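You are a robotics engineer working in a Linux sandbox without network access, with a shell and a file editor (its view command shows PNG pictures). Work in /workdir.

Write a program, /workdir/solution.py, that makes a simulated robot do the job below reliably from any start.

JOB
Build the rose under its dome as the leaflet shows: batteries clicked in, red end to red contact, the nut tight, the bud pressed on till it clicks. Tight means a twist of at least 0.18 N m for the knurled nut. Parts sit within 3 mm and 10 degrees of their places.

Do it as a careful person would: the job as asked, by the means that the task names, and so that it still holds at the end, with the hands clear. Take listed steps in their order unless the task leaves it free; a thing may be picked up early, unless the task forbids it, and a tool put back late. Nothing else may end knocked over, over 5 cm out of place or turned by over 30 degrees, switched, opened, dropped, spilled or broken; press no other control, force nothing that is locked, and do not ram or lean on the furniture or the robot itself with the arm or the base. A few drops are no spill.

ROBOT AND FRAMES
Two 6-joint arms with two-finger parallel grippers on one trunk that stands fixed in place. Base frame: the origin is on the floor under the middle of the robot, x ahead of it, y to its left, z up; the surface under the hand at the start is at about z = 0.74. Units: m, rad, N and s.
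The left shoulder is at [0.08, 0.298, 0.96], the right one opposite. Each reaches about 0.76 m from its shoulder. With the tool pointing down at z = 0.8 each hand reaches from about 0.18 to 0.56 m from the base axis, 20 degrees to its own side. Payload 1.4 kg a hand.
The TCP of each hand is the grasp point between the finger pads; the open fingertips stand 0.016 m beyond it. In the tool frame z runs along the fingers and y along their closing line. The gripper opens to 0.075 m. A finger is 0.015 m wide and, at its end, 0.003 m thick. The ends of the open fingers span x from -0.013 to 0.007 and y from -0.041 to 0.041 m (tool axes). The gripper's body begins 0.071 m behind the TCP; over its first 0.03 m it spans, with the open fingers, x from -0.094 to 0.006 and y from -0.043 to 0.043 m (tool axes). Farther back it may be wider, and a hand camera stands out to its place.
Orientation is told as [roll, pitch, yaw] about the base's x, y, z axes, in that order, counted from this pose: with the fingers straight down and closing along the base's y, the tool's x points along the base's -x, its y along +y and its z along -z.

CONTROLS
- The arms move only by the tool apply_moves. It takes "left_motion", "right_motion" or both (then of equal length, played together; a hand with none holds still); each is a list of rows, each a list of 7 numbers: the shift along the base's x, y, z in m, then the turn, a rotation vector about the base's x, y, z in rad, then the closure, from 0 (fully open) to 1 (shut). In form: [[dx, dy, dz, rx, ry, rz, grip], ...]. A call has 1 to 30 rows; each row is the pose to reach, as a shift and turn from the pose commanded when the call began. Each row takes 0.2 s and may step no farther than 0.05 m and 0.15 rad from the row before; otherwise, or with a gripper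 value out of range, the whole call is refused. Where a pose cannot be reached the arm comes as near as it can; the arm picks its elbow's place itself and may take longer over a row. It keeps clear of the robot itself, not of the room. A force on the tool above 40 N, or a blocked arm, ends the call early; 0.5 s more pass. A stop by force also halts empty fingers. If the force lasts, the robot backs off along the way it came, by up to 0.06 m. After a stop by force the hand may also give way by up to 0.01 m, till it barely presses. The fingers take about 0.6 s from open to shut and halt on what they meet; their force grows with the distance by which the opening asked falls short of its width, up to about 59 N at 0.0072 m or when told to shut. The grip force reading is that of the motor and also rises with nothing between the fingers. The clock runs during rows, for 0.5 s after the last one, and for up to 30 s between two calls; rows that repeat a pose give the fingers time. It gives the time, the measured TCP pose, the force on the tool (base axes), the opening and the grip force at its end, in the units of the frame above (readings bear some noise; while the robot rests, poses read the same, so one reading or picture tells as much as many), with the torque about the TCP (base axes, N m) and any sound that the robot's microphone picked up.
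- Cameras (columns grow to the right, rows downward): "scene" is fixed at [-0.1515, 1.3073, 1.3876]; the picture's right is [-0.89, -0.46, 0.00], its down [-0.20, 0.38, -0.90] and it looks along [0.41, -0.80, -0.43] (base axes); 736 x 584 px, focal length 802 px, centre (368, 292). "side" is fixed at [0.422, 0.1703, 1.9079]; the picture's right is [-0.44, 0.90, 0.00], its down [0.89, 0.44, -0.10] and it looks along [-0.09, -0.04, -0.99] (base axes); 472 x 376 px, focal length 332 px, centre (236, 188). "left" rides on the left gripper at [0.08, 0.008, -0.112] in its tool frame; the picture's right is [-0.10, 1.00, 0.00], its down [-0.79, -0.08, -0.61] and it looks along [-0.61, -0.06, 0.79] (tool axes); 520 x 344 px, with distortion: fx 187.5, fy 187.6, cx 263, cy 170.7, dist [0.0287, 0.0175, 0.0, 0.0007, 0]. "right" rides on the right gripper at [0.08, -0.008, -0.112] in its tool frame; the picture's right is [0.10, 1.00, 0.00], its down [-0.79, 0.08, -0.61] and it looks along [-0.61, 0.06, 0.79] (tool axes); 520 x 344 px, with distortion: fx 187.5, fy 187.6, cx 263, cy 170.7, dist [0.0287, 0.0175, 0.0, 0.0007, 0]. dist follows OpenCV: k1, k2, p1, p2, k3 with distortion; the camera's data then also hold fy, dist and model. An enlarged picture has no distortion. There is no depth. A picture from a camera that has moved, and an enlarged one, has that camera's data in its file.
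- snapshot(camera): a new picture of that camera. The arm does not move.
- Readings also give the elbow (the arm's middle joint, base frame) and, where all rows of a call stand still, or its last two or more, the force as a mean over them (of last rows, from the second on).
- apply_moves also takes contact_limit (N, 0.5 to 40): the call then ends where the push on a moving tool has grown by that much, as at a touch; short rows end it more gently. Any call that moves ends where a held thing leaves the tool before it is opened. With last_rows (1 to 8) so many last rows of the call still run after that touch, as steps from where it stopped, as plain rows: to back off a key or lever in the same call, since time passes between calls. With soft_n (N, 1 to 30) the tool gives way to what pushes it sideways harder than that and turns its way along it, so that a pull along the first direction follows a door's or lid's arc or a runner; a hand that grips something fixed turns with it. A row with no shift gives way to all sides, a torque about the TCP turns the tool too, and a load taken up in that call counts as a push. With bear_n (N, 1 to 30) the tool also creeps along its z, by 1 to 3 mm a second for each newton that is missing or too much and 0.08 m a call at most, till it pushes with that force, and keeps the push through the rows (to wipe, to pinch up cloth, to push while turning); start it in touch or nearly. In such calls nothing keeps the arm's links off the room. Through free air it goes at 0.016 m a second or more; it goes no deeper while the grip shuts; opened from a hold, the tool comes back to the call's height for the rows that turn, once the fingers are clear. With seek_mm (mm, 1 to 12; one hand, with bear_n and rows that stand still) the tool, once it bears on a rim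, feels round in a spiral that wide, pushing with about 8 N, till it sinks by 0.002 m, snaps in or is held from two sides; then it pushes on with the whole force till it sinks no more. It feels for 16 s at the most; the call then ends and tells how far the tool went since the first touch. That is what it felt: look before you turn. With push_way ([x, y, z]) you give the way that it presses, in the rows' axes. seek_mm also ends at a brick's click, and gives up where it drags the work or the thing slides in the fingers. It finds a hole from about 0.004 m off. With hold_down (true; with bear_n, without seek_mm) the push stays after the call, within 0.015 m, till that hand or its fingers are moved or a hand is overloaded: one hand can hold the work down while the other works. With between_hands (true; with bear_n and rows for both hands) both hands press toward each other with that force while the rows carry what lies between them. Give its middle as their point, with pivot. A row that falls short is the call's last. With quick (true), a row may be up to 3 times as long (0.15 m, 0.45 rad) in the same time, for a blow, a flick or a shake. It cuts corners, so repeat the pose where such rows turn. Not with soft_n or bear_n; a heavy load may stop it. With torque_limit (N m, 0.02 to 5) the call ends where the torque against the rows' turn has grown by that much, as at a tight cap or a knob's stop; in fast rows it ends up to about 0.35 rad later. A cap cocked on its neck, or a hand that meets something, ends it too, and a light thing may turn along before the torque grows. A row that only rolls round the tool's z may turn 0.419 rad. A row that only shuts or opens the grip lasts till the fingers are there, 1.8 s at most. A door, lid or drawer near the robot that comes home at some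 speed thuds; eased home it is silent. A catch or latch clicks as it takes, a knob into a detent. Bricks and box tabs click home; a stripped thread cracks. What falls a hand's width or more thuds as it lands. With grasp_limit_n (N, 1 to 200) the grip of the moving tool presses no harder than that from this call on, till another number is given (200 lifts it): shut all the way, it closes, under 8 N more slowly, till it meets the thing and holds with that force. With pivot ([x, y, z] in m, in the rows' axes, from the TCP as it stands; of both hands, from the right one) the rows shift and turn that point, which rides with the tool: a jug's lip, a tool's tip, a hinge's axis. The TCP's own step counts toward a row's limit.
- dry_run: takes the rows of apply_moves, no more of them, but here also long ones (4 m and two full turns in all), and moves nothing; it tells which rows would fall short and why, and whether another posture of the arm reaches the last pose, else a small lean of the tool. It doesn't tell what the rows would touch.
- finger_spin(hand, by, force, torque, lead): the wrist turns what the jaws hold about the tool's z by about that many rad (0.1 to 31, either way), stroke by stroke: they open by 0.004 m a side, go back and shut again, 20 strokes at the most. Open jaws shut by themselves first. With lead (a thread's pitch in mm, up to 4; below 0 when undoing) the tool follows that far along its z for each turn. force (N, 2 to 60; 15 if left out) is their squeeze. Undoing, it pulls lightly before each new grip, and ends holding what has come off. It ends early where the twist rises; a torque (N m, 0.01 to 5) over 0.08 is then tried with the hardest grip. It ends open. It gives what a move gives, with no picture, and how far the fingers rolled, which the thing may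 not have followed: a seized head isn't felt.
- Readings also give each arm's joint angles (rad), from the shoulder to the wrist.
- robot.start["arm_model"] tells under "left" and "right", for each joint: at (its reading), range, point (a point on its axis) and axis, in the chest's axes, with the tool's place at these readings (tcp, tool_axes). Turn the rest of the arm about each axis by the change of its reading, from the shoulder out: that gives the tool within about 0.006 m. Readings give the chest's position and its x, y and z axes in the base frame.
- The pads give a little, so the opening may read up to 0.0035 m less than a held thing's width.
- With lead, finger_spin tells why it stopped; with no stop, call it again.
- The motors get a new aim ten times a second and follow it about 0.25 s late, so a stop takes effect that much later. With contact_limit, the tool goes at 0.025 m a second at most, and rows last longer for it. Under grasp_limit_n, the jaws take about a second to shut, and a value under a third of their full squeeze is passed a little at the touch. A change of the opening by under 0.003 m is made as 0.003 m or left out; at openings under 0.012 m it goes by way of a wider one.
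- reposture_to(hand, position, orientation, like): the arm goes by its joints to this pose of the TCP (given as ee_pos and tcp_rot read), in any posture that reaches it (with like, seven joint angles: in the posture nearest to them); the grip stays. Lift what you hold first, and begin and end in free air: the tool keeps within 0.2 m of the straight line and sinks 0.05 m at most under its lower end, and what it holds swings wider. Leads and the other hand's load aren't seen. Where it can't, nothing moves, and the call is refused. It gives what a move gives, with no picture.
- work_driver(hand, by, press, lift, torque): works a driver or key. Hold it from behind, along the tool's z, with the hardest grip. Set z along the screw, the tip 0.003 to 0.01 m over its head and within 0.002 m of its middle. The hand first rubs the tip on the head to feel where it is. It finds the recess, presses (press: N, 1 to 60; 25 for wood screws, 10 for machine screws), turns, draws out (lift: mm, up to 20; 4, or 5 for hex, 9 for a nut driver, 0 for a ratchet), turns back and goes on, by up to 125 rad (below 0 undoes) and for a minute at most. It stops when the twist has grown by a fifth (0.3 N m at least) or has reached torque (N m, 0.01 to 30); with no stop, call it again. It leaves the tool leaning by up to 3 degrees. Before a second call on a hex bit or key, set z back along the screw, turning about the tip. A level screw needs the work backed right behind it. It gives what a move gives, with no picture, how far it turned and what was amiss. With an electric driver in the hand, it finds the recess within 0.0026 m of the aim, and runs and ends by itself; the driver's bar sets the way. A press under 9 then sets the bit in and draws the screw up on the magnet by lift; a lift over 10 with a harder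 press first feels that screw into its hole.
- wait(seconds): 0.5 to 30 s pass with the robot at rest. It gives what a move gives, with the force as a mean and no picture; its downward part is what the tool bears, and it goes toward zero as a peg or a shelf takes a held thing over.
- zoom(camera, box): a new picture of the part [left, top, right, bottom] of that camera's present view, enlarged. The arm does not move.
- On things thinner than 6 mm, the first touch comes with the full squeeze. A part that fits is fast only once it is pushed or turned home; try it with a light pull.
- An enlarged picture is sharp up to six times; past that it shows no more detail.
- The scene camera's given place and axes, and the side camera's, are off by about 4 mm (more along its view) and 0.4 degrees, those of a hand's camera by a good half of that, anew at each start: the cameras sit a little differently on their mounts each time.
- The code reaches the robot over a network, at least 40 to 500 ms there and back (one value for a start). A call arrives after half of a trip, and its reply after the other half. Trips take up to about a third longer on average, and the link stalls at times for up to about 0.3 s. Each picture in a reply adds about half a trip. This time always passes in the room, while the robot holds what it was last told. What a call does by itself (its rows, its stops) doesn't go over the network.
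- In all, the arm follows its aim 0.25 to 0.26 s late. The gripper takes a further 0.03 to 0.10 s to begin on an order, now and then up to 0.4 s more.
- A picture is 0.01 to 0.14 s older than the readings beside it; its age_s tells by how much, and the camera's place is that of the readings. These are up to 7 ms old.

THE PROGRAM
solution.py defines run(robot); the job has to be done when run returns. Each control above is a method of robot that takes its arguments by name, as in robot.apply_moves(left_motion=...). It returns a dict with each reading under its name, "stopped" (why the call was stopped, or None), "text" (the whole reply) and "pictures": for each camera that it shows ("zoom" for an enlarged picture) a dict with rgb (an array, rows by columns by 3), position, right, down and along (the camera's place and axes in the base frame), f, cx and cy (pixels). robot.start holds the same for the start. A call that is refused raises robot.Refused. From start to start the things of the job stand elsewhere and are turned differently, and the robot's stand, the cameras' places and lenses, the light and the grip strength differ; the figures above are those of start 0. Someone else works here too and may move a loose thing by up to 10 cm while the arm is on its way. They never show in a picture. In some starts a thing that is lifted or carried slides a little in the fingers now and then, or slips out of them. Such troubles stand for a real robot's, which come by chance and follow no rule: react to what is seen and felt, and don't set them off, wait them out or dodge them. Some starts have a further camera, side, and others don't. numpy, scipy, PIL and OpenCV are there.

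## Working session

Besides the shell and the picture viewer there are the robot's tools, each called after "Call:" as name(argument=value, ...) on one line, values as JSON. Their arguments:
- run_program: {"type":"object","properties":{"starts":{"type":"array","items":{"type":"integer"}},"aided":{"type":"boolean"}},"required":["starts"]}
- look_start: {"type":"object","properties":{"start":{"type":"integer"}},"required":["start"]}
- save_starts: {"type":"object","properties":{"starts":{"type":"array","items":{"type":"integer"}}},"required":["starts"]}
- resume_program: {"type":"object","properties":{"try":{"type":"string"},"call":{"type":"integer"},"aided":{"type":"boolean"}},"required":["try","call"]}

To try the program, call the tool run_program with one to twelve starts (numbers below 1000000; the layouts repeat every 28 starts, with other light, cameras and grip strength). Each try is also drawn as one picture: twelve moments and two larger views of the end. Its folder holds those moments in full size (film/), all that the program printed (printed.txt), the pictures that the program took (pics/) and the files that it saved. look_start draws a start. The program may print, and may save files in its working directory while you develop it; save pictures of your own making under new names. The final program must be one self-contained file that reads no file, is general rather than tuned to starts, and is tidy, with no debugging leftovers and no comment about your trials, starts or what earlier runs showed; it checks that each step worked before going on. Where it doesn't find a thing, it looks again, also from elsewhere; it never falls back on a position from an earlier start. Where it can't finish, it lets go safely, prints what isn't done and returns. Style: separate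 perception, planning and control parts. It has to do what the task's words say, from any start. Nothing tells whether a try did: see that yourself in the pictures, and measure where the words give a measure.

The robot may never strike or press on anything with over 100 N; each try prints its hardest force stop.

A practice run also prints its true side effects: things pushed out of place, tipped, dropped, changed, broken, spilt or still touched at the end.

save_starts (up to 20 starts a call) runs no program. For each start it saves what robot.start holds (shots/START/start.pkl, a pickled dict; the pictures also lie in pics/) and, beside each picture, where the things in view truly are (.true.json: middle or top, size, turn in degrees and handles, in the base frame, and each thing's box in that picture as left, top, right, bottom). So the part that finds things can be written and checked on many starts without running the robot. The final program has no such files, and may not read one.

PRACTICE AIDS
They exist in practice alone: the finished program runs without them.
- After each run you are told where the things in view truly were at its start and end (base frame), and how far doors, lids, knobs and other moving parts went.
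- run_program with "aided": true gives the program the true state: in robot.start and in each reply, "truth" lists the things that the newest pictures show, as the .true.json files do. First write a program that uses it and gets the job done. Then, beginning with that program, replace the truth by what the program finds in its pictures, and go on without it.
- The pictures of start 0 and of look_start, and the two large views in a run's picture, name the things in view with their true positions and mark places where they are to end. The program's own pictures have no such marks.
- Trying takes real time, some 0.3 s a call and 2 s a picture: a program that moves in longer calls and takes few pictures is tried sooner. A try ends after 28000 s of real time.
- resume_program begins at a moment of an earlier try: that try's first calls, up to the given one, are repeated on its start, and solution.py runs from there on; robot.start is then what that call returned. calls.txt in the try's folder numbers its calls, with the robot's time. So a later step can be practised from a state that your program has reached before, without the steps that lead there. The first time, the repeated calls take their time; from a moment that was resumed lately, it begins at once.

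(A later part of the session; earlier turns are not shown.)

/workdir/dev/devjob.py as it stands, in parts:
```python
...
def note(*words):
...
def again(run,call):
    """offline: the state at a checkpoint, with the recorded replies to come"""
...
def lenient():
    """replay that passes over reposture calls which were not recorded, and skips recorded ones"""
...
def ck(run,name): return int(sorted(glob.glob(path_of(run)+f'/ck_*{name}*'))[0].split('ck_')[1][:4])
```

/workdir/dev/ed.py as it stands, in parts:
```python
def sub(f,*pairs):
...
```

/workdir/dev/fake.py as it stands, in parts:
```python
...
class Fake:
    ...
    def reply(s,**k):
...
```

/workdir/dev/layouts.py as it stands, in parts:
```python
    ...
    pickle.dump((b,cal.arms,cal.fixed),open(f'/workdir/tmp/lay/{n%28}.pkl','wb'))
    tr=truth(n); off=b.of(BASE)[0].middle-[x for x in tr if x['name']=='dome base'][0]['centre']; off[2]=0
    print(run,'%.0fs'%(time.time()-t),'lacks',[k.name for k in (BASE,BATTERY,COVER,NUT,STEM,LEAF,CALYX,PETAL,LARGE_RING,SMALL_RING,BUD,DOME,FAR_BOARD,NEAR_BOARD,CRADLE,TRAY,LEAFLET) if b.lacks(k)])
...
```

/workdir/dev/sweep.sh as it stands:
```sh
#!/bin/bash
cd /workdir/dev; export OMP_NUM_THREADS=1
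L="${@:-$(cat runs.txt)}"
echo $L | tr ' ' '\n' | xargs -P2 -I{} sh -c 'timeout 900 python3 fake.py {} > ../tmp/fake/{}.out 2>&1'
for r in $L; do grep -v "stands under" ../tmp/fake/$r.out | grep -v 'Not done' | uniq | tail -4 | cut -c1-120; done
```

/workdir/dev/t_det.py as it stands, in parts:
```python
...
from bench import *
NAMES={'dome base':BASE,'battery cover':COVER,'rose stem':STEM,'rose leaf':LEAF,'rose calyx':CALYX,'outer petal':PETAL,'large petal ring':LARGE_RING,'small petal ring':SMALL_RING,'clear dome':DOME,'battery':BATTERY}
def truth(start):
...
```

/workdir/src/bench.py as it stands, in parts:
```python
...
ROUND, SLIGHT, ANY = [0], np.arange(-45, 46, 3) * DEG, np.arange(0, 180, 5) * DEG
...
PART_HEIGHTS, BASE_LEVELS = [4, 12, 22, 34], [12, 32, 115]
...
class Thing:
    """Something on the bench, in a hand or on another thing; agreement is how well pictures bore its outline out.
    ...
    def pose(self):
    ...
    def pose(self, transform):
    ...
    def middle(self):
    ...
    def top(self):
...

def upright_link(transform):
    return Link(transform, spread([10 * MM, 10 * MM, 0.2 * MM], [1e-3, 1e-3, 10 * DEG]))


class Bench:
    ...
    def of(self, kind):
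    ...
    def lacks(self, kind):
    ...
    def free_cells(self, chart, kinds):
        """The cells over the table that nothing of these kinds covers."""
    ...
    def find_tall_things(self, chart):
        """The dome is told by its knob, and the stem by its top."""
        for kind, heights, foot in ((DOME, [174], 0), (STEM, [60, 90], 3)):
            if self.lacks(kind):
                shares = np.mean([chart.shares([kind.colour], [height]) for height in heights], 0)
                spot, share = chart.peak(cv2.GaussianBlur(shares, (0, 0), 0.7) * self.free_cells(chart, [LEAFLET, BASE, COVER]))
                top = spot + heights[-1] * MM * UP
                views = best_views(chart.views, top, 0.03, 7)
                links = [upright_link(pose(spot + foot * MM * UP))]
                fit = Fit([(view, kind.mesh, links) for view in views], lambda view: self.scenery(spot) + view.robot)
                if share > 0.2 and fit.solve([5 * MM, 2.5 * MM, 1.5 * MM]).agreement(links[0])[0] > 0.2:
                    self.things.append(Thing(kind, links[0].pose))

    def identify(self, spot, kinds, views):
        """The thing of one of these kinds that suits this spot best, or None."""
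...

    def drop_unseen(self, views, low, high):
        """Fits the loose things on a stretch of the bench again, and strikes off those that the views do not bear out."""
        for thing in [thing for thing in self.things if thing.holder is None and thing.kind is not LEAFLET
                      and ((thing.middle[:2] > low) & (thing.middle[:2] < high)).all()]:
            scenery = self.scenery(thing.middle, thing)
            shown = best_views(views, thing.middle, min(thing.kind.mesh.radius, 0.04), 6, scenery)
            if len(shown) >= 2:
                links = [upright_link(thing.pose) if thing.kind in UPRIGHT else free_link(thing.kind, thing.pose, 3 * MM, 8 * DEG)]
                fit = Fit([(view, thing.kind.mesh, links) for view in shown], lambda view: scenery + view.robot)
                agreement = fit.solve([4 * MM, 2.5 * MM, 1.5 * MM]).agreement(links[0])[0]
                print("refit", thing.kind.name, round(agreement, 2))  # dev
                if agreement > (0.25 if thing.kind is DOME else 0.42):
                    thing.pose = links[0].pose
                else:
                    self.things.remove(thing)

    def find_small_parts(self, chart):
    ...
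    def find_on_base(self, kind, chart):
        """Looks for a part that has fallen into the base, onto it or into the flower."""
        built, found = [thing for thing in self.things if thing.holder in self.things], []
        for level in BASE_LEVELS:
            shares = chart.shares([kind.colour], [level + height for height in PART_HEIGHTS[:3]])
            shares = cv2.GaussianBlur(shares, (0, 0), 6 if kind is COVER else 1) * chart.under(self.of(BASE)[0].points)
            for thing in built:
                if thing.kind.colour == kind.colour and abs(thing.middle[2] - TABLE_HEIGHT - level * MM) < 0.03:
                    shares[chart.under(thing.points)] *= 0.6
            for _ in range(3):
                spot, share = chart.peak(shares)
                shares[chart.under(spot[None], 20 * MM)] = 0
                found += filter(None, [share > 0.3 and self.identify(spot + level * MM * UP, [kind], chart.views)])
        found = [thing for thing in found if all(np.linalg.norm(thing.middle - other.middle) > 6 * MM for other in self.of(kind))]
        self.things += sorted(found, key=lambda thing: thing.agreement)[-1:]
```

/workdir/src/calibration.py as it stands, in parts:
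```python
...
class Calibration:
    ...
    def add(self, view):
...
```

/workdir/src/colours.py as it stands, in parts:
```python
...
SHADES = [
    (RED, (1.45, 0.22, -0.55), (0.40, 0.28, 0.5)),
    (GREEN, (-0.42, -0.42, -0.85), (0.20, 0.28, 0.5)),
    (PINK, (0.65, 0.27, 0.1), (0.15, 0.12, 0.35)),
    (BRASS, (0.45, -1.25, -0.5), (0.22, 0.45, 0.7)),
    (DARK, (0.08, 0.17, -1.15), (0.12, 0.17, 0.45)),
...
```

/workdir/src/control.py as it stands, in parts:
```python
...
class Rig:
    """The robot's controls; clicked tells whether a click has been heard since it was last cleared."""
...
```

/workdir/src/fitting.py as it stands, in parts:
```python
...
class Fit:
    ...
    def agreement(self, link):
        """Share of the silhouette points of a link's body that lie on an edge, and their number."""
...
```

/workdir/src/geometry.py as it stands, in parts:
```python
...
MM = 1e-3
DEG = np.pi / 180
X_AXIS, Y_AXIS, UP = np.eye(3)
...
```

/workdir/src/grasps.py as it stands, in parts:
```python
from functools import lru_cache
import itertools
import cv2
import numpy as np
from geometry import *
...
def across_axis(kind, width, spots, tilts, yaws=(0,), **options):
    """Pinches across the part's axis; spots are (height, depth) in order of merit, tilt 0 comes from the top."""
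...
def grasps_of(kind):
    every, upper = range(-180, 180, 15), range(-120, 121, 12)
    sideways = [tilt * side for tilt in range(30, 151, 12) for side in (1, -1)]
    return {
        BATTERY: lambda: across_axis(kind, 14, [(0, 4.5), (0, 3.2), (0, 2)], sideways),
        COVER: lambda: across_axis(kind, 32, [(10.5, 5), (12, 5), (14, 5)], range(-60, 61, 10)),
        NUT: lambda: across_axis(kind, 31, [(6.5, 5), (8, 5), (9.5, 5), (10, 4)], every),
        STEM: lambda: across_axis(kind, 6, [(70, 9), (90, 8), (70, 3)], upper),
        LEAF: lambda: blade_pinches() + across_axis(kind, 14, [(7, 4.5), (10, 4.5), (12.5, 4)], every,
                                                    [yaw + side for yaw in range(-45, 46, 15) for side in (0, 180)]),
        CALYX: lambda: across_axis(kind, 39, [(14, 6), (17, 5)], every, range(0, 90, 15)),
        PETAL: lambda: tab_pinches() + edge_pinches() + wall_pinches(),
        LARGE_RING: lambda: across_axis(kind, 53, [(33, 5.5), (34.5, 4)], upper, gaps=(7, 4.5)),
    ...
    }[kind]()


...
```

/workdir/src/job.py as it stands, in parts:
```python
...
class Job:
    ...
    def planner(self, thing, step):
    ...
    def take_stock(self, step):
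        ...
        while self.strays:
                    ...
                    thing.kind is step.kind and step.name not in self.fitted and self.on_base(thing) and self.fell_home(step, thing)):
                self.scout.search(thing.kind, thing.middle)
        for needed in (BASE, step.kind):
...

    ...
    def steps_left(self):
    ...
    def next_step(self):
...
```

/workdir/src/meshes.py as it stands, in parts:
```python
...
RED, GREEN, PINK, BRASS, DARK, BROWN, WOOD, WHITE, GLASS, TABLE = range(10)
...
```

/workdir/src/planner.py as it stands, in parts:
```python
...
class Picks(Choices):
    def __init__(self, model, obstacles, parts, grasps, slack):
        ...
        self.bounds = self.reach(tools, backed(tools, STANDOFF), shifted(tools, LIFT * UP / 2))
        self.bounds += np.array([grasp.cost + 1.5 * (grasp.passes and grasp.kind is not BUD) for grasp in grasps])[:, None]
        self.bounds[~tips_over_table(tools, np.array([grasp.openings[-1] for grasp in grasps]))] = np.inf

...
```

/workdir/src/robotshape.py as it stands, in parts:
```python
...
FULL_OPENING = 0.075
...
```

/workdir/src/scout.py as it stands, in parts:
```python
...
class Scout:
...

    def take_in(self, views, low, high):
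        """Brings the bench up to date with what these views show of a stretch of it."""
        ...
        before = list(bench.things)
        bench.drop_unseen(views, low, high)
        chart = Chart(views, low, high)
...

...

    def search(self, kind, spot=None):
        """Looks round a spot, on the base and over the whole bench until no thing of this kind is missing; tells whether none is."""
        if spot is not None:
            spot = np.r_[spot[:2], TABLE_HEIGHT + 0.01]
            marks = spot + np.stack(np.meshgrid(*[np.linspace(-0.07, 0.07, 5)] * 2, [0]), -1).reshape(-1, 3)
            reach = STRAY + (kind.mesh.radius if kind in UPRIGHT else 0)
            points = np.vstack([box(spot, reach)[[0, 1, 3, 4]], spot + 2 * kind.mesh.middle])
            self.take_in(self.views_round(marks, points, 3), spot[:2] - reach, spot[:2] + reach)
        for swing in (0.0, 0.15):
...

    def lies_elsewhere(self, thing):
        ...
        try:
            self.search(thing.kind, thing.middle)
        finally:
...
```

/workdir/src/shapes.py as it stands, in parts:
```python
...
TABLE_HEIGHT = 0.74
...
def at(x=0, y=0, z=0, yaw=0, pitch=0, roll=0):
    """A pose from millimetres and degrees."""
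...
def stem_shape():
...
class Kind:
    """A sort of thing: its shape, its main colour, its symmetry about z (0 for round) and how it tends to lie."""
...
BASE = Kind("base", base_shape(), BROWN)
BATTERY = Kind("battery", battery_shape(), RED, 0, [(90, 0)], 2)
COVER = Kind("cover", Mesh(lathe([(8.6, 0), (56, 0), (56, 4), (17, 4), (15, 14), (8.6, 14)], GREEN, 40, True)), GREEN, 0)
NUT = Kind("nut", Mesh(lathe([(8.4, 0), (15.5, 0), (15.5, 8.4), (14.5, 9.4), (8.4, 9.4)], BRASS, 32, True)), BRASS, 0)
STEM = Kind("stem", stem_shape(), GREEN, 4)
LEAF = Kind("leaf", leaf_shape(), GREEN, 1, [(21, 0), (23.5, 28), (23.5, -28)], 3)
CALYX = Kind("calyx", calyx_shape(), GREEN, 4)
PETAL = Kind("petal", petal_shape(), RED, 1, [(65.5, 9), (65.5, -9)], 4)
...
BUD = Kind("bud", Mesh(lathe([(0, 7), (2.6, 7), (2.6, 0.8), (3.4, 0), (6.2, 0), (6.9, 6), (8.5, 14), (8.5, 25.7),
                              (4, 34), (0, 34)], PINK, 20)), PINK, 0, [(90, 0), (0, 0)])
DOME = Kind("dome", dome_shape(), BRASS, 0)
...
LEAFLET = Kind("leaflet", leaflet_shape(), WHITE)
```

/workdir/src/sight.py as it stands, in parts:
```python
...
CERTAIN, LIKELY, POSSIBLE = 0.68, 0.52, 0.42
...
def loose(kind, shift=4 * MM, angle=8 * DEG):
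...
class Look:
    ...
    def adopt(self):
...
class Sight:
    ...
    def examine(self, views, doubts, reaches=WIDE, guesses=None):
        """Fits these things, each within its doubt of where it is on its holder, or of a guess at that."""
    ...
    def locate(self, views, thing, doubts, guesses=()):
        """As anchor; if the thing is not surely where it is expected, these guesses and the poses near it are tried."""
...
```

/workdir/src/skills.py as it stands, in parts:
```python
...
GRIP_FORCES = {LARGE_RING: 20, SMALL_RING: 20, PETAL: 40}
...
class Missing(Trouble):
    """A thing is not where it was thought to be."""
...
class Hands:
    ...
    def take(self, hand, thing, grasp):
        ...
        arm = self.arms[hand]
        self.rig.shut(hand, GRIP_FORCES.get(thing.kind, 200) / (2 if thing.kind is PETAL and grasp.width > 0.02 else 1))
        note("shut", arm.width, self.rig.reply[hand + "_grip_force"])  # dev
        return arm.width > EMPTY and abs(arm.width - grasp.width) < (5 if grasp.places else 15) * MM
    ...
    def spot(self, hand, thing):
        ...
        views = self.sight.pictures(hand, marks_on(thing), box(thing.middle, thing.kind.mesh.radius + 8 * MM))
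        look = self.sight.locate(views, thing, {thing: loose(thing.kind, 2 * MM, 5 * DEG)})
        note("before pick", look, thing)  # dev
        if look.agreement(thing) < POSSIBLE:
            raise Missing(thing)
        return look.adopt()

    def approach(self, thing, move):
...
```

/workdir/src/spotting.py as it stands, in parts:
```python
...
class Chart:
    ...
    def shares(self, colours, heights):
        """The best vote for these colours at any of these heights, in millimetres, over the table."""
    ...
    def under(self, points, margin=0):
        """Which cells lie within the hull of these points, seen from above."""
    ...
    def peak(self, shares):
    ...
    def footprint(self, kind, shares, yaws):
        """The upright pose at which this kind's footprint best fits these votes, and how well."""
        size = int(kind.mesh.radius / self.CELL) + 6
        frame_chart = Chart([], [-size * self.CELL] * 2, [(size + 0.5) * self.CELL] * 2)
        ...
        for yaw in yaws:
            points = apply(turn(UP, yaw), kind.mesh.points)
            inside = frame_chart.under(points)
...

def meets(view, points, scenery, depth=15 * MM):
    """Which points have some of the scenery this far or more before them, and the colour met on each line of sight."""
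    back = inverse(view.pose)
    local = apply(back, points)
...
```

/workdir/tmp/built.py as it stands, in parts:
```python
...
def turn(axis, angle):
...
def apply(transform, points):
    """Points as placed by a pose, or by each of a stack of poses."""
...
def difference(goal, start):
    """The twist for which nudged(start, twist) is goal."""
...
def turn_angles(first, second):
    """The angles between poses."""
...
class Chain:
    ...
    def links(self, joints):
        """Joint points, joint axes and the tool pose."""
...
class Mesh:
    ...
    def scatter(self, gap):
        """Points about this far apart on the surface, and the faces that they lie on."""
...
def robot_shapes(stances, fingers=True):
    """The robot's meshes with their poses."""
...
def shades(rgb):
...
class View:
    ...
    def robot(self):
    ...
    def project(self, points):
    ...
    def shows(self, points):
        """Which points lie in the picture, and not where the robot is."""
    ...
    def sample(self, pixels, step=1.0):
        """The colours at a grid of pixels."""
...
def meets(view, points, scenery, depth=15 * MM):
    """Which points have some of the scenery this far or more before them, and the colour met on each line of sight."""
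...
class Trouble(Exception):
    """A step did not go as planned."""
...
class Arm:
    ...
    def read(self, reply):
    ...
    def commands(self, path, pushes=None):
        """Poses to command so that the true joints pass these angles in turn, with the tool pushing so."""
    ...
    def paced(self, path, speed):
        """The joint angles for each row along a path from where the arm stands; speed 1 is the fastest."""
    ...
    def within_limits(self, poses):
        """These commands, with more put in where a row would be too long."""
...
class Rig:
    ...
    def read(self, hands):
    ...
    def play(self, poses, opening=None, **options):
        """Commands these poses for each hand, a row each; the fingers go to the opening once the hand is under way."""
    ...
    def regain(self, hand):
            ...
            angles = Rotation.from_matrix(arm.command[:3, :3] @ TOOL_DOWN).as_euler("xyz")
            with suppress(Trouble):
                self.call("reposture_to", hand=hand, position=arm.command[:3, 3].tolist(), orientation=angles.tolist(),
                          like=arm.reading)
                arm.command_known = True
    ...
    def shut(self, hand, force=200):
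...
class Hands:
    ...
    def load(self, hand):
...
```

View /workdir/tmp/a.jpg

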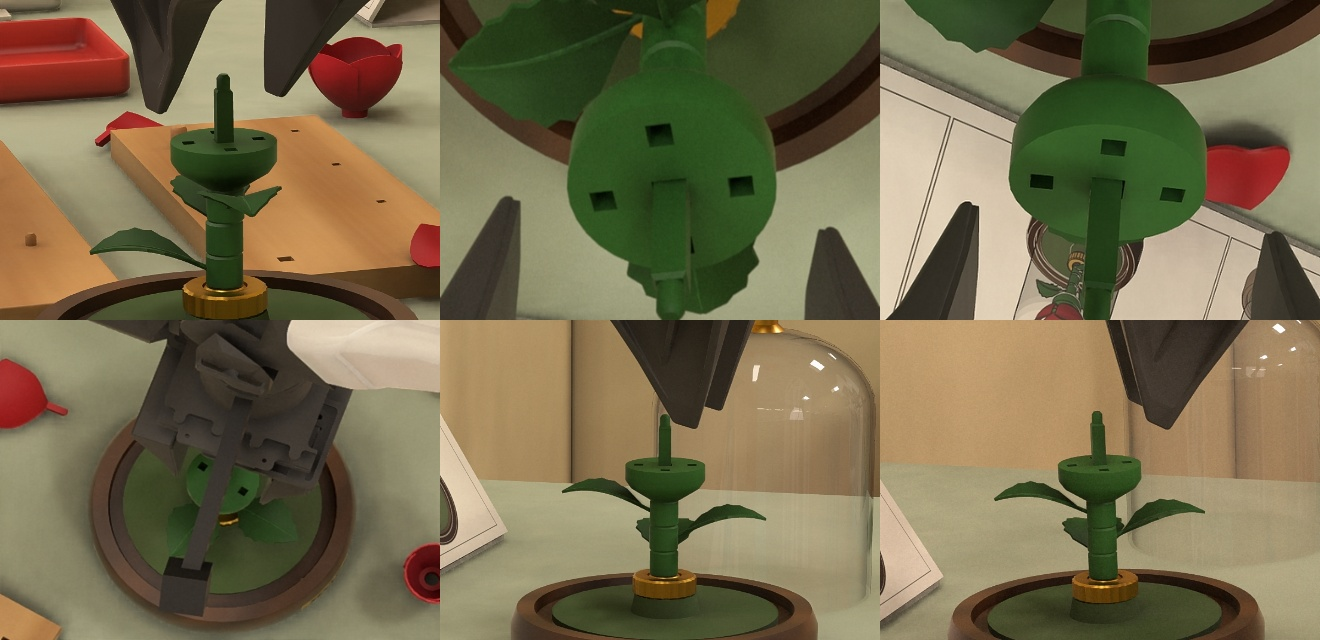

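```bash
cd /workdir/dev; cat > t.py <<'E'
from devjob import *
import sight
data={}
old=sight.Sight.examine
def ex(self,views,doubts,*a,**k):
    look=old(self,views,doubts,*a,**k)
    for v in views:
        shapes=[t.shape for t in self.bench.things]+robot_shapes(v.stances)
        for t in self.bench.things:
            if t.kind in (COVER,LEAF,CALYX,STEM):
                p,f=t.kind.mesh.scatter(3*MM); keep=t.kind.mesh.colours[f]==GREEN; p=apply(t.pose,p[keep])
                ok=v.shows(p)
                if ok.sum()<30: continue
                p=p[ok]; ok=~meets(v,p,shapes,1*MM)[0]
                if ok.sum()<30: continue
                rgb=v.sample(v.project(p[ok])[None])[0]; sh=shades(rgb)-np.float32([*v.palette.tint,0]); g=v.palette(rgb)[:,GREEN]>.3
                if g.sum()>20: data.setdefault((run,t.kind is COVER,v.camera),[]).append(sh[g])
    return look
sight.Sight.examine=ex
lenient()
for run in ('035_start38','035_start40','035_start87','035_start89','035_start39','035_start42','034_start41','034_start44','034_start63'):
    call=ck(run,'rightleaf'); end=ck(run,'calyx')
    J=again(run,call); J.rig.robot.log=J.rig.robot.log[:end+1]
    try: J.run()
    except End as e: pass
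for k in sorted(data):
    a=np.vstack(data[k]); 
    if len(a)>300 and k[2]!='side': print(k,len(a),np.percentile(a,[10,50,90],0).T.round(2).tolist())
pickle.dump(data,open('../tmp/greens.pkl','wb'))
E
OMP_NUM_THREADS=1 timeout 550 python3 t.py; grep -n "GREEN" ../src/*.py | grep -v shapes.py
```

```text
calyx: the left arm cannot reach there
('034_start41', False, 'right') 1641 [[-0.54, -0.39, -0.22], [-0.74, -0.58, -0.35], [-1.59, -1.15, -0.79]]
('034_start41', False, 'scene') 1634 [[-0.51, -0.34, -0.17], [-0.76, -0.53, -0.26], [-1.73, -1.2, -0.66]]
('034_start44', False, 'left') 354 [[-0.5, -0.39, -0.07], [-0.64, -0.54, -0.31], [-1.51, -1.19, -0.68]]
('034_start44', False, 'right') 1014 [[-0.54, -0.46, -0.3], [-0.69, -0.56, -0.39], [-1.36, -1.04, -0.72]]
('034_start44', False, 'scene') 1408 [[-0.47, -0.38, -0.24], [-0.63, -0.5, -0.35], [-1.3, -0.95, -0.65]]
('034_start44', True, 'scene') 962 [[-0.14, -0.11, -0.08], [-0.32, -0.27, -0.22], [-0.9, -0.7, -0.63]]
('034_start63', False, 'left') 4985 [[-0.57, -0.43, -0.29], [-0.7, -0.55, -0.38], [-1.25, -1.02, -0.85]]
('034_start63', False, 'scene') 6360 [[-0.49, -0.39, -0.26], [-0.62, -0.52, -0.32], [-1.11, -0.86, -0.6]]
('034_start63', True, 'scene') 1446 [[-0.15, -0.12, -0.09], [-0.33, -0.29, -0.25], [-0.83, -0.65, -0.55]]
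('035_start38', False, 'right') 1070 [[-0.53, -0.43, -0.2], [-0.71, -0.57, -0.36], [-1.46, -0.96, -0.69]]
('035_start38', False, 'scene') 2001 [[-0.5, -0.34, -0.2], [-0.68, -0.47, -0.29], [-1.25, -0.88, -0.55]]
('035_start38', True, 'right') 490 [[-0.16, -0.13, -0.1], [-0.37, -0.32, -0.28], [-0.8, -0.71, -0.62]]
('035_start38', True, 'scene') 1601 [[-0.15, -0.13, -0.1], [-0.33, -0.29, -0.23], [-0.91, -0.7, -0.58]]
('035_start39', False, 'left') 2423 [[-0.51, -0.38, 0.02], [-0.71, -0.55, -0.34], [-1.04, -0.77, -0.49]]
('035_start39', False, 'right') 1059 [[-0.55, -0.4, -0.24], [-0.77, -0.52, -0.35], [-1.35, -0.99, -0.64]]
('035_start39', False, 'scene') 1632 [[-0.49, -0.38, -0.2], [-0.71, -0.56, -0.37], [-1.11, -0.8, -0.49]]
('035_start39', True, 'right') 786 [[-0.16, -0.13, -0.1], [-0.35, -0.3, -0.24], [-0.91, -0.67, -0.59]]
('035_start39', True, 'scene') 6013 [[-0.15, -0.12, -0.09], [-0.34, -0.29, -0.24], [-0.79, -0.48, -0.37]]
('035_start40', False, 'right') 1080 [[-0.57, -0.44, -0.28], [-0.71, -0.6, -0.43], [-1.39, -0.91, -0.73]]
('035_start40', False, 'scene') 1342 [[-0.49, -0.36, -0.18], [-0.7, -0.52, -0.34], [-1.35, -0.99, -0.69]]
('035_start40', True, 'scene') 1082 [[-0.15, -0.13, -0.1], [-0.34, -0.28, -0.23], [-0.99, -0.67, -0.58]]
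('035_start42', False, 'left') 3538 [[-0.49, -0.38, -0.22], [-0.69, -0.51, -0.32], [-1.21, -0.94, -0.68]]
('035_start42', False, 'right') 3071 [[-0.41, -0.36, -0.22], [-0.51, -0.37, -0.3], [-1.12, -0.76, -0.57]]
('035_start42', False, 'scene') 864 [[-0.53, -0.35, -0.17], [-0.76, -0.46, -0.23], [-1.93, -1.14, -0.67]]
('035_start42', True, 'right') 2682 [[-0.16, -0.13, -0.09], [-0.33, -0.29, -0.24], [-0.81, -0.64, -0.58]]
('035_start42', True, 'scene') 865 [[-0.15, -0.13, -0.09], [-0.34, -0.27, -0.23], [-1.14, -0.83, -0.65]]
('035_start87', False, 'right') 966 [[-0.56, -0.42, -0.24], [-0.69, -0.55, -0.39], [-1.18, -0.92, -0.61]]
('035_start87', False, 'scene') 1423 [[-0.5, -0.37, -0.17], [-0.71, -0.55, -0.36], [-1.22, -0.88, -0.64]]
('035_start87', True, 'scene') 1480 [[-0.15, -0.13, -0.09], [-0.36, -0.31, -0.26], [-0.96, -0.68, -0.6]]
('035_start89', False, 'left') 5103 [[-0.46, -0.34, -0.08], [-0.73, -0.56, -0.18], [-1.28, -1.05, -0.53]]
('035_start89', False, 'scene') 5303 [[-0.52, -0.42, -0.24], [-0.74, -0.6, -0.39], [-1.31, -1.06, -0.85]]
('035_start89', True, 'scene') 864 [[-0.15, -0.12, -0.1], [-0.4, -0.34, -0.29], [-1.19, -0.84, -0.71]]
../src/bench.py:15:FLAT_THINGS = [(BASE, [BROWN, DARK, BRASS], 22, ROUND), (COVER, [GREEN], 4, ROUND), (TRAY, [RED], 12, ANY),
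../src/bench.py:17:SMALL_PARTS = {RED: [BATTERY, PETAL, LARGE_RING, SMALL_RING], GREEN: [LEAF, CALYX], PINK: [BUD], BRASS: [NUT]}
../src/colours.py:11:    (GREEN, (-0.42, -0.42, -0.85), (0.20, 0.28, 0.5)),
../src/meshes.py:8:RED, GREEN, PINK, BRASS, DARK, BROWN, WOOD, WHITE, GLASS, TABLE = range(10)
```

```bash
cd /workdir/dev; cp -r ../tmp/lay ../tmp/lay_old; cat > t.py <<'E'
from ed import *
sub('src/meshes.py','RED, GREEN, PINK, BRASS, DARK, BROWN, WOOD, WHITE, GLASS, TABLE = range(10)','RED, GREEN, OLIVE, PINK, BRASS, DARK, BROWN, WOOD, WHITE, GLASS, TABLE = range(11)')
sub('src/colours.py','''    (GREEN, (-0.42, -0.42, -0.85), (0.20, 0.28, 0.5)),
''','''    (GREEN, (-0.42, -0.45, -0.85), (0.20, 0.28, 0.5)),
    (OLIVE, (-0.12, -0.3, -0.72), (0.035, 0.07, 0.28)),
''')
sub('src/shapes.py','(8.6, 14)], GREEN, 40, True)), GREEN, 0)','(8.6, 14)], OLIVE, 40, True)), OLIVE, 0)')
sub('src/bench.py','(COVER, [GREEN], 4, ROUND)','(COVER, [OLIVE], 4, ROUND)')
E
python3 t.py; cat > t.py <<'E'
from devjob import *
data=pickle.load(open('../tmp/greens.pkl','rb'))
for c in (False,True):
    a=np.vstack([x for k in data if k[1]==c for x in data[k]])
    ch=np.zeros((len(a),TABLE+1))
    for colour,m,w in SHADES:
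        off=(a-m)/w; ch[:,colour]+=(1+(off*off).sum(1)/10)**-6.5/np.prod(w)
    print(c,(ch/ch.sum(1,keepdims=True)).mean(0).round(2))
E
python3 t.py; sed -n 1,60p fake.py; cat ../src/survey.py
```

```text
False [0.   0.89 0.1  0.   0.   0.01 0.   0.   0.   0.   0.  ]
True [0.   0.04 0.96 0.   0.   0.   0.   0.   0.   0.   0.  ]
"""dev: a kinematic stand-in for the robot, to find slips of the pen"""
from devjob import *
import devjob
class Fake:
    class Refused(Exception): pass
    def __init__(s,H):
        s.H=H; s.n=0; s.t=0.; s.cmd={h:a.command.copy() for h,a in H.arms.items()}; s.w={h:a.width for h,a in H.arms.items()}; s.pics=0; s.start=None
    def reply(s,**k):
        s.n+=1; r={'t':s.t,'text':'','stopped':None,**k}
        for h in HANDS:
            T=s.cmd[h]; q=CHAINS[h].solve(T); assert np.isfinite(q).all(),'unreachable'
            r.update({h+'_ee_pos':T[:3,3].tolist(),h+'_tcp_rot':Rotation.from_matrix(T[:3,:3]@TOOL_DOWN).as_euler('xyz').tolist(),h+'_joint angles':np.insert(q,2,0).tolist(),h+'_width':s.w[h],h+'_grip_force':0,h+'_force':[0,0,0],h+'_torque':[0,0,0]})
        return r
    def apply_moves(s,**kw):
        for h in HANDS:
            rows=kw.get(h+'_motion')
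            if rows:
                R=np.array(rows); assert len(R)<=30 and np.isfinite(R).all(); P=np.array([nudged(s.cmd[h],r[:6]) for r in np.vstack([np.zeros(7),R])])
                k=3 if kw.get('quick') else 1
                assert np.linalg.norm(np.diff(P[:,:3,3],axis=0),axis=1).max()<=.05*k,'step'
                if turn_angles(P[1:],P[:-1]).max()>.15*k: print('turn',turn_angles(P[1:],P[:-1]).max())
                s.cmd[h]=P[-1]; s.w[h]=(1-R[-1,6])*.075 if R[-1,6]<1 else (s.w[h] if s.H.load(h) else getattr(s,'want',0)); n=len(R)
        s.t+=.2*n+.7; return s.reply()
    def reposture_to(s,**kw): return s.reply()
    def picture(s,camera):
        s.pics+=1; s.t+=.4; return {**s.P[camera],'rgb':np.full_like(s.P[camera]['rgb'],120)}
    def snapshot(s,camera): return s.reply(pictures={camera:s.picture(camera)})
    def zoom(s,camera,box): return s.reply(pictures={'zoom':s.picture(camera)})
def fake(run,fresh=False):
    os.makedirs(f'/workdir/tmp/fake/{run}/looks',exist_ok=True); os.chdir(f'/workdir/tmp/fake/{run}'); f=f'/workdir/tmp/lay/J{run}.pkl'
    if fresh or not os.path.exists(f):
        R=Replay(run); J=Job(R); J.rig.robot=None; pickle.dump((J,R.start['pictures']),open(f,'wb'))
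    J,P=pickle.load(open(f,'rb')); F=Fake(J.hands); F.P=P; J.rig.robot=F; STATE['rig']=J.rig; open('notes.txt','w')
    Look.agreement=lambda s,*t:.9; Look.misplaced=lambda s,t:False; devjob.show=lambda *a:None; devjob.save=lambda *a:None
    import control
    if control.SAG.any(): control.FRICTION*=1e-3; control.FRICTION_BY_LOAD*=0; control.SAG*=0; control.SAG_BY_LOAD*=0; control.JOINT_STIFFNESS*=100
    import fitter; fitter.snap=lambda rig,*a:setattr(rig,'clicked',True); Screwing.run=lambda s:note('stroke',s.best_stroke()[2]/DEG+1); Scout.moved_things=lambda s:[]
    def take2(s,hand,thing,grasp): s.rig.robot.want=grasp.width; s.rig.shut(hand); return True
    Hands.take=take2
    def examine(s,views,doubts,reaches=None,guesses=None):
        class F: sightings=[]
        return Look(F,{t:Link(t.local) for t in doubts},{st:Link(st.tool) for st in s.rig.stances().values()})
    Sight.examine=examine; Sight.pictures=lambda *a:[]
    return J
if __name__=='__main__':
    for run in sys.argv[1:]:
        t=time.time(); J=fake(run); job.TRIES=2; J.run(); print(run,'%.0fs'%(time.time()-t),'robot %.0fs'%J.rig.robot.t); J.rig.robot=None; pickle.dump(J,open('stuck.pkl','wb'))
import numpy as np
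from geometry import *
from kinematics import *
from shapes import *
from bench import *
from planner import *

# ----------------------------------------------------------------------------
# The first round of pictures, from high above the bench.
# ----------------------------------------------------------------------------
SURVEY_POSTURES = np.array([
    [-0.18, -0.01, 1.93, 1.37, 0.99, 0.40], [-0.39, 0.69, 0.65, 1.40, 1.09, 1.48], [0.93, -0.93, 2.29, 1.19, 2.24, 1.56],
    [0.66, -0.30, 2.07, 0.85, 1.58, 0.56], [-0.46, -0.10, 1.88, 1.20, 1.01, -1.23], [-1.34, -0.21, 2.05, 0.71, 0.76, -1.86],
    [-1.09, 0.17, 1.64, 1.04, 0.91, -1.77], [-0.40, 0.80, 0.66, 1.37, 1.18, -1.84], [0.07, 0.44, 1.45, 0.91, 2.19, -1.94],
    [0.50, 0.10, 0.95, 1.39, 1.32, -1.02], [0.09, 0.44, 1.25, 1.29, 0.99, -1.61], [0.13, 0.15, 1.79, 0.50, 1.07, -0.57]])
BENCH = np.stack(np.meshgrid(np.arange(0.18, 0.81, 0.03), np.arange(-0.66, 0.76, 0.03), [TABLE_HEIGHT + 0.01]), -1).reshape(-1, 3)


def survey(rig, cameras):
    """Gives the pictures for the calibration, all pictures of the bench, and those of each hand's own fingers."""
    whole, enlarged, fingers = [], [], {}
    for arm in rig.arms.values():
        arm.closure = 0.8
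    for index, posture in enumerate(SURVEY_POSTURES):
        rig.follow({hand: [posture] for hand in HANDS})
        for hand in HANDS:
            rig.regain(hand)
            whole.append(cameras.take(hand))
            enlarged += cameras.beyond_fingers(hand)
            if index == 0:
                fingers[hand] = [whole[-1], cameras.enlarge(hand, apply(rig.arms[hand].pose, [[0, 0, 0.03], [0, 0, -0.065]]))]
    rig.follow({hand: [PARKED] for hand in HANDS})
    for camera in cameras.fixed:
        whole += [cameras.take(camera)] + cameras.tiles(camera, BENCH, 2.6)
    return whole, whole + enlarged, fingers


def calibrate(cameras, whole, views, fingers):
    """Finds the arms' errors and the cameras' places; gives how many features each hand's pictures shared."""
    calibration = cameras.calibration
    cameras.balance([view for view in views if view.camera not in HANDS or view not in whole])
    for view in whole + sum(fingers.values(), []):
        view.palette = cameras.palettes[view.camera]
    for hand in HANDS:
        calibration.seat_camera(hand, fingers[hand])
    calibration.place(whole)
    for view in whole:
        calibration.add(view)
    return calibration.solve()


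def first_look(rig, cameras):
    """Calibrates the robot and finds what is on the bench."""
    whole, views, fingers = survey(rig, cameras)
    calibration, bench = cameras.calibration, Bench()
    calibrate(cameras, whole, views, fingers)
    calibration.pin(views)
    chart = Chart(views, BENCH_LOW, BENCH_HIGH)
    bench.find_table(chart)
    calibration.level(bench.find_flat_things(chart))
    calibration.pin(views)
    chart = Chart(views, BENCH_LOW, BENCH_HIGH)
    bench.find_leaflet(calibration.points, views)
    bench.find_tall_things(chart)
    bench.find_small_parts(chart)
    for thing in bench.of(BASE) + bench.of(CALYX):
        thing.pose = spun_to_marks(thing.kind, thing.pose, best_views(views, thing.middle, thing.kind.mesh.radius, 8))
    calibration.views = calibration.features = calibration.links = []
    return bench
```

```bash
cd /workdir/dev; cat > t.py <<'E'
from ed import *
sub('src/shapes.py','STEM = Kind("stem", stem_shape(), GREEN, 4)','STEM = Kind("stem", stem_shape(), GREEN, 4, [(90, 0)])')
sub('src/grasps.py','STEM: lambda: across_axis(kind, 6, [(70, 9), (90, 8), (70, 3)], upper),',
'''STEM: lambda: (across_axis(kind, 6, [(70, 9), (90, 8), (70, 3)], upper, passes=True)
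                       + across_axis(kind, 6, [(70, 9), (70, 3), (70, 1.5), (45, 1.5), (70, 0), (45, 0)], sideways)),''')
sub('src/planner.py','grasp.passes and grasp.kind is not BUD','grasp.passes and grasp.kind not in (BUD, STEM)')
sub('src/spotting.py','''        """The upright pose at which this kind's footprint best fits these votes, and how well."""
''','''        """The place and yaw at which the footprint of this kind, at rest, best fits these votes, and how well."""
''','points = apply(turn(UP, yaw), kind.mesh.points)','points = apply(turn(UP, yaw) @ kind.rests[0] @ pose(-kind.mesh.middle * (kind is STEM)), kind.mesh.points)',
'''

def meets(view''','''
    def likeliest(self, kind, shares):
        """Where these votes put the middle of a part, and how surely."""
        if kind not in (STEM, COVER):
            return self.peak(cv2.GaussianBlur(shares, (0, 0), 1))
        transform, score = self.footprint(kind, shares, np.arange(0, 180, 5 if kind is STEM else 180) * DEG)
        return transform[:3, 3], 2 * score


def meets(view''')
sub('src/bench.py','''        """The dome is told by its knob, and the stem by its top."""
        for kind, heights, foot in ((DOME, [174], 0), (STEM, [60, 90], 3)):
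''','''        """The dome is told by its knob, and the stem by its top; if that does not stand, it is looked for lying."""
        for kind, heights, foot in ((DOME, [174], 0), (STEM, [60, 90], 3)):
''','''.agreement(links[0])[0] > 0.2:
                    self.things.append(Thing(kind, links[0].pose))
''','''.agreement(links[0])[0] > least_agreement(kind):
                    self.things.append(Thing(kind, links[0].pose))
        if self.lacks(STEM):
            free = self.free_cells(chart, [LEAFLET, BASE, LEAF, CALYX])
            spot, share = chart.likeliest(STEM, chart.shares([GREEN], PART_HEIGHTS) * free)
            self.things += filter(None, [share > 0.3 and self.identify(spot, [STEM], chart.views)])
''','''def upright_link(''','''def least_agreement(kind):
    return 0.2 if kind is DOME else 0.42


def upright_link(''',
'''    def drop_unseen(self, views, low, high):
        """Fits the loose things on a stretch of the bench again, and strikes off those that the views do not bear out."""
''','''    def drop_unseen(self, views, low, high, lost):
        """Fits the loose things on a stretch of the bench again, and strikes off those that the views speak against.

        The lost thing goes too, unless they show it.
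        """
''','''                if agreement > (0.25 if thing.kind is DOME else 0.42):
                    thing.pose = links[0].pose
                else:
                    self.things.remove(thing)
''','''                if agreement > least_agreement(thing.kind) + 0.05 * (thing.kind is DOME):
                    thing.pose = links[0].pose
                    continue
            if len(shown) >= 2 or thing is lost:
                self.things.remove(thing)
''',
'''            shares = cv2.GaussianBlur(shares, (0, 0), 6 if kind is COVER else 1) * chart.under(self.of(BASE)[0].points)
''','''            shares *= chart.under(self.of(BASE)[0].points, 0.03)
''','''                spot, share = chart.peak(shares)
                shares[chart''','''                spot, share = chart.likeliest(kind, shares)
                shares[chart''')
sub('src/scout.py','def take_in(self, views, low, high):','def take_in(self, views, low, high, lost=None):','bench.drop_unseen(views, low, high)','bench.drop_unseen(views, low, high, lost)',
'''    def search(self, kind, spot=None):
        """Looks round a spot, on the base and over the whole bench until no thing of this kind is missing; tells whether none is."""
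        if spot is not None:
            spot = np.r_[spot[:2], TABLE_HEIGHT + 0.01]
''','''    def search(self, kind, lost=None):
        """Looks round where a thing was lost, on the base and over the whole bench; tells whether all of this kind are found."""
        if lost:
            spot = np.r_[lost.middle[:2], TABLE_HEIGHT + 0.01]
''','spot[:2] - reach, spot[:2] + reach)','spot[:2] - reach, spot[:2] + reach, lost)','self.search(thing.kind, thing.middle)','self.search(thing.kind, thing)')
sub('src/job.py','self.scout.search(thing.kind, thing.middle)','self.scout.search(thing.kind, thing)')
sub('src/skills.py','''        self.rig.shut(hand, GRIP_FORCES.get(thing.kind, 200) / (2 if thing.kind is PETAL and grasp.width > 0.02 else 1))
''','''        with suppress(Trouble):
            self.rig.shut(hand, GRIP_FORCES.get(thing.kind, 200) / (2 if thing.kind is PETAL and grasp.width > 0.02 else 1))
''','import itertools\n','import itertools\nfrom contextlib import suppress\n',
'''        look = self.sight.locate(views, thing, {thing: loose(thing.kind, 2 * MM, 5 * DEG)})
        note("before pick", look, thing)  # dev
        if look.agreement(thing) < POSSIBLE:
            raise Missing(thing)
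        return look.adopt()
''','''        doubts = {thing: loose(thing.kind, 2 * MM, 5 * DEG)}
        look = self.sight.locate(views, thing, doubts)
        note("before pick", look, thing)  # dev
        if thing.kind is STEM and thing.pose[2, 2] < 0.7:
            reverse = look.links[thing].pose @ at(z=112, pitch=180)
            look = max(look, self.sight.examine(views, doubts, guesses={thing: reverse}), key=lambda look: look.agreement(thing))
            note("either way", look, thing)  # dev
        if look.agreement(thing) < POSSIBLE:
            raise Missing(thing)
        return look.adopt()
''')
sub('src/bench.py','> least_agreement(thing.kind) + 0.05 * (thing.kind is DOME):','> least_agreement(thing.kind):','return 0.2 if kind is DOME else 0.42','return 0.22 if kind is DOME else 0.42')
E
python3 t.py; grep -h "refit dome" ../runs/0[23]*/notes.txt | awk '{print $4}' | sort -n | tr '\n' ' '; cat >> devjob.py <<'E'
def inject(J,kinds,seed=0,late=False):
    """lets the part of each of these kinds fall once, somewhere on its way to the seat"""
    rng=np.random.default_rng(seed); kinds=list(kinds); plain=Rig.follow
    def follow(s,paths,speed=1.0,opening=None):
        hand=next(iter(paths)); load=J.hands.load(hand); arm=s.arms[hand]
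        if load and load.kind in kinds and speed==1.0 and len(paths)==1:
            rows=arm.commands(arm.paced(paths[hand],speed))
            if len(rows)>=8:
                kinds.remove(load.kind); k=min(int(len(rows)*rng.uniform(.7 if late else .05,.95)),len(rows)-3); w=arm.width
                if k>24: s.play({hand:rows[:k-10]}); rows=rows[k-10:]; k=10
                rows=arm.within_limits(rows[:k+3]); R=[[*map(float,difference(r,arm.command)),1.0 if i<len(rows)-3 else float(max(0,1-(w+.02)/FULL_OPENING))] for i,r in enumerate(rows)]
                s.call('apply_moves',**{hand+'_motion':R}); arm.command=rows[-1]; s.read([hand]); s.shut(hand)
                note('DROP',load.kind.name,load.middle,s.reply.get('heard')); print('drop',load.kind.name,load.middle.round(3))
                raise Trouble('dropped')
        plain(s,paths,speed,opening)
    Rig.follow=follow
def persist(J):
    """goes on after a step has been given up"""
    while J.steps_left():
        J.run()
        if J.steps_left():
            step=J.next_step()
            if step.kind in (STEM,CALYX,LEAF): break
            J.done.add(step.name)
E
rm ../tmp/lay/*; (timeout 3000 ./sweep.sh > ../tmp/sweep.txt 2>&1 &) ; sleep 570; cat ../tmp/sweep.txt; ls ../tmp/lay | wc -l
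```

```text
0.61 0.62 0.64 0.66 0.67 0.67 0.67 0.68 0.69 0.69 0.69 0.69 0.7 0.71 0.72 0.72 0.72 0.73 0.73 0.74 0.74 0.74 0.74 0.75 0.76 0.77 16
```

```bash
cd /workdir/dev; while pgrep -f fake.py >/dev/null; do sleep 5; done; cat ../tmp/sweep.txt; cat > t.py <<'E'
from devjob import *
import json
names={'dome base':BASE,'battery cover':COVER,'rose stem':STEM,'rose leaf':LEAF,'rose calyx':CALYX,'outer petal':PETAL,'large petal ring':LARGE_RING,'small petal ring':SMALL_RING,'clear dome':DOME,'battery':BATTERY}
for f in sorted(glob.glob('../tmp/lay/J*.pkl')):
    A=pickle.load(open(f,'rb'))[0].bench; B_=pickle.load(open(f.replace('lay/','lay_old/'),'rb'))[0].bench
    out=[]
    for t in B_.things:
        c=[u for u in A.of(t.kind)]
        if not c: out.append('no '+t.kind.name); continue
        u=min(c,key=lambda u:np.linalg.norm(u.middle-t.middle)); d=np.linalg.norm(u.middle-t.middle)*1e3; a=(turn_angles(u.pose,t.pose) if t.kind.symmetry==1 else np.arccos(min(1,u.pose[:3,2]@t.pose[:3,2])))/DEG
        if d>1.2 or a>5: out.append('%s %.1fmm %.0fdeg %.2f>%.2f'%(t.kind.name,d,a,t.agreement,u.agreement))
    print(os.path.basename(f),len(A.things),len(B_.things),out,'%.3f %.3f'%tuple(np.mean([t.agreement for t in X.of(LEAF)+X.of(CALYX)]) for X in (B_,A)))
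E
OMP_NUM_THREADS=1 python3 t.py
```

```text
011_start0 64s robot 537s
011_start1 61s robot 587s
024_start2 67s robot 498s
012_start3 60s robot 543s
024_start4 66s robot 508s
025_start5 61s robot 520s
025_start6 84s robot 562s
012_start7 70s robot 588s
012_start8 65s robot 558s
026_start9 84s robot 589s
026_start10 83s robot 570s
012_start11 64s robot 502s
back battery: the battery is not to be found
027_start13 77s robot 516s
012_start14 73s robot 516s
012_start15 94s robot 571s
back battery: the battery is not to be found
027_start16 76s robot 515s
027_start17 71s robot 553s
027_start18 79s robot 519s
028_start19 85s robot 618s
028_start20 55s robot 549s
028_start21 64s robot 549s
028_start22 70s robot 530s
029_start23 63s robot 596s
029_start24 69s robot 533s
029_start25 71s robot 539s
029_start26 69s robot 539s
J011_start0.pkl 23 23 [] 0.803 0.818
J011_start1.pkl 23 23 ['bud 1.4mm 7deg 0.67>0.64'] 0.802 0.795
J012_start11.pkl 23 23 [] 0.810 0.808
J012_start14.pkl 23 23 [] 0.671 0.667
J012_start15.pkl 23 23 ['leaf 1.3mm 5deg 0.73>0.75'] 0.721 0.728
J012_start3.pkl 23 23 [] 0.748 0.743
J012_start7.pkl 23 23 [] 0.855 0.833
J012_start8.pkl 23 23 [] 0.792 0.784
J024_start2.pkl 23 23 [] 0.794 0.787
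J024_start4.pkl 23 23 [] 0.793 0.781
J025_start5.pkl 23 23 [] 0.791 0.797
J025_start6.pkl 23 23 [] 0.767 0.767
J026_start10.pkl 23 23 [] 0.787 0.782
J026_start9.pkl 23 23 [] 0.759 0.759
J027_start13.pkl 22 22 [] 0.819 0.807
J027_start16.pkl 22 22 ['dome 6.1mm 0deg 1.00>1.00'] 0.773 0.773
J027_start17.pkl 23 23 [] 0.739 0.738
J027_start18.pkl 23 23 [] 0.795 0.789
J028_start19.pkl 23 23 ['petal 1.4mm 1deg 0.75>0.72'] 0.774 0.781
J028_start20.pkl 23 23 ['leaflet 5.0mm 0deg 1.00>1.00'] 0.821 0.808
J028_start21.pkl 23 23 [] 0.795 0.788
J028_start22.pkl 23 23 [] 0.806 0.798
J029_start23.pkl 23 23 [] 0.810 0.809
J029_start24.pkl 23 23 [] 0.827 0.825
J029_start25.pkl 23 23 ['leaflet 5.0mm 0deg 1.00>1.00'] 0.710 0.698
J029_start26.pkl 23 23 [] 0.772 0.767
```

```bash
cd /workdir; export OMP_NUM_THREADS=1; cat solution.py; cat dev/smoke.sh; wc -l src/*.py; timeout 500 dev/smoke.sh 2>&1 | tail -30
```

```text
import sys; sys.path.insert(0,'/workdir/dev')
from devjob import *
def run(robot):
    begin(robot).run()
#!/bin/bash
# replays a recorded survey with fresh code, then dry-runs the whole job
cd /workdir/dev; export OMP_NUM_THREADS=1
rm -f ../tmp/lay/J011_start0.pkl; timeout 500 ./sweep.sh 011_start0 011_start1; python3 build.py ../tmp/built.py
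    89 src/armmodel.py
   234 src/bench.py
   220 src/calibration.py
    74 src/cameras.py
   152 src/collision.py
    55 src/colours.py
   244 src/control.py
   229 src/fitter.py
   179 src/fitting.py
   106 src/geometry.py
   204 src/grasps.py
   267 src/job.py
   100 src/kinematics.py
    56 src/leaflet.py
   104 src/meshes.py
   437 src/planner.py
    51 src/robotshape.py
   131 src/scout.py
   142 src/screwing.py
   165 src/shapes.py
   186 src/sight.py
   250 src/skills.py
   252 src/spotting.py
    69 src/survey.py
   126 src/views.py
  4122 total
011_start0 70s robot 537s
011_start1 34s robot 587s
twice: {}
unused: []
undefined: set()
lines 3948 longest 134
```

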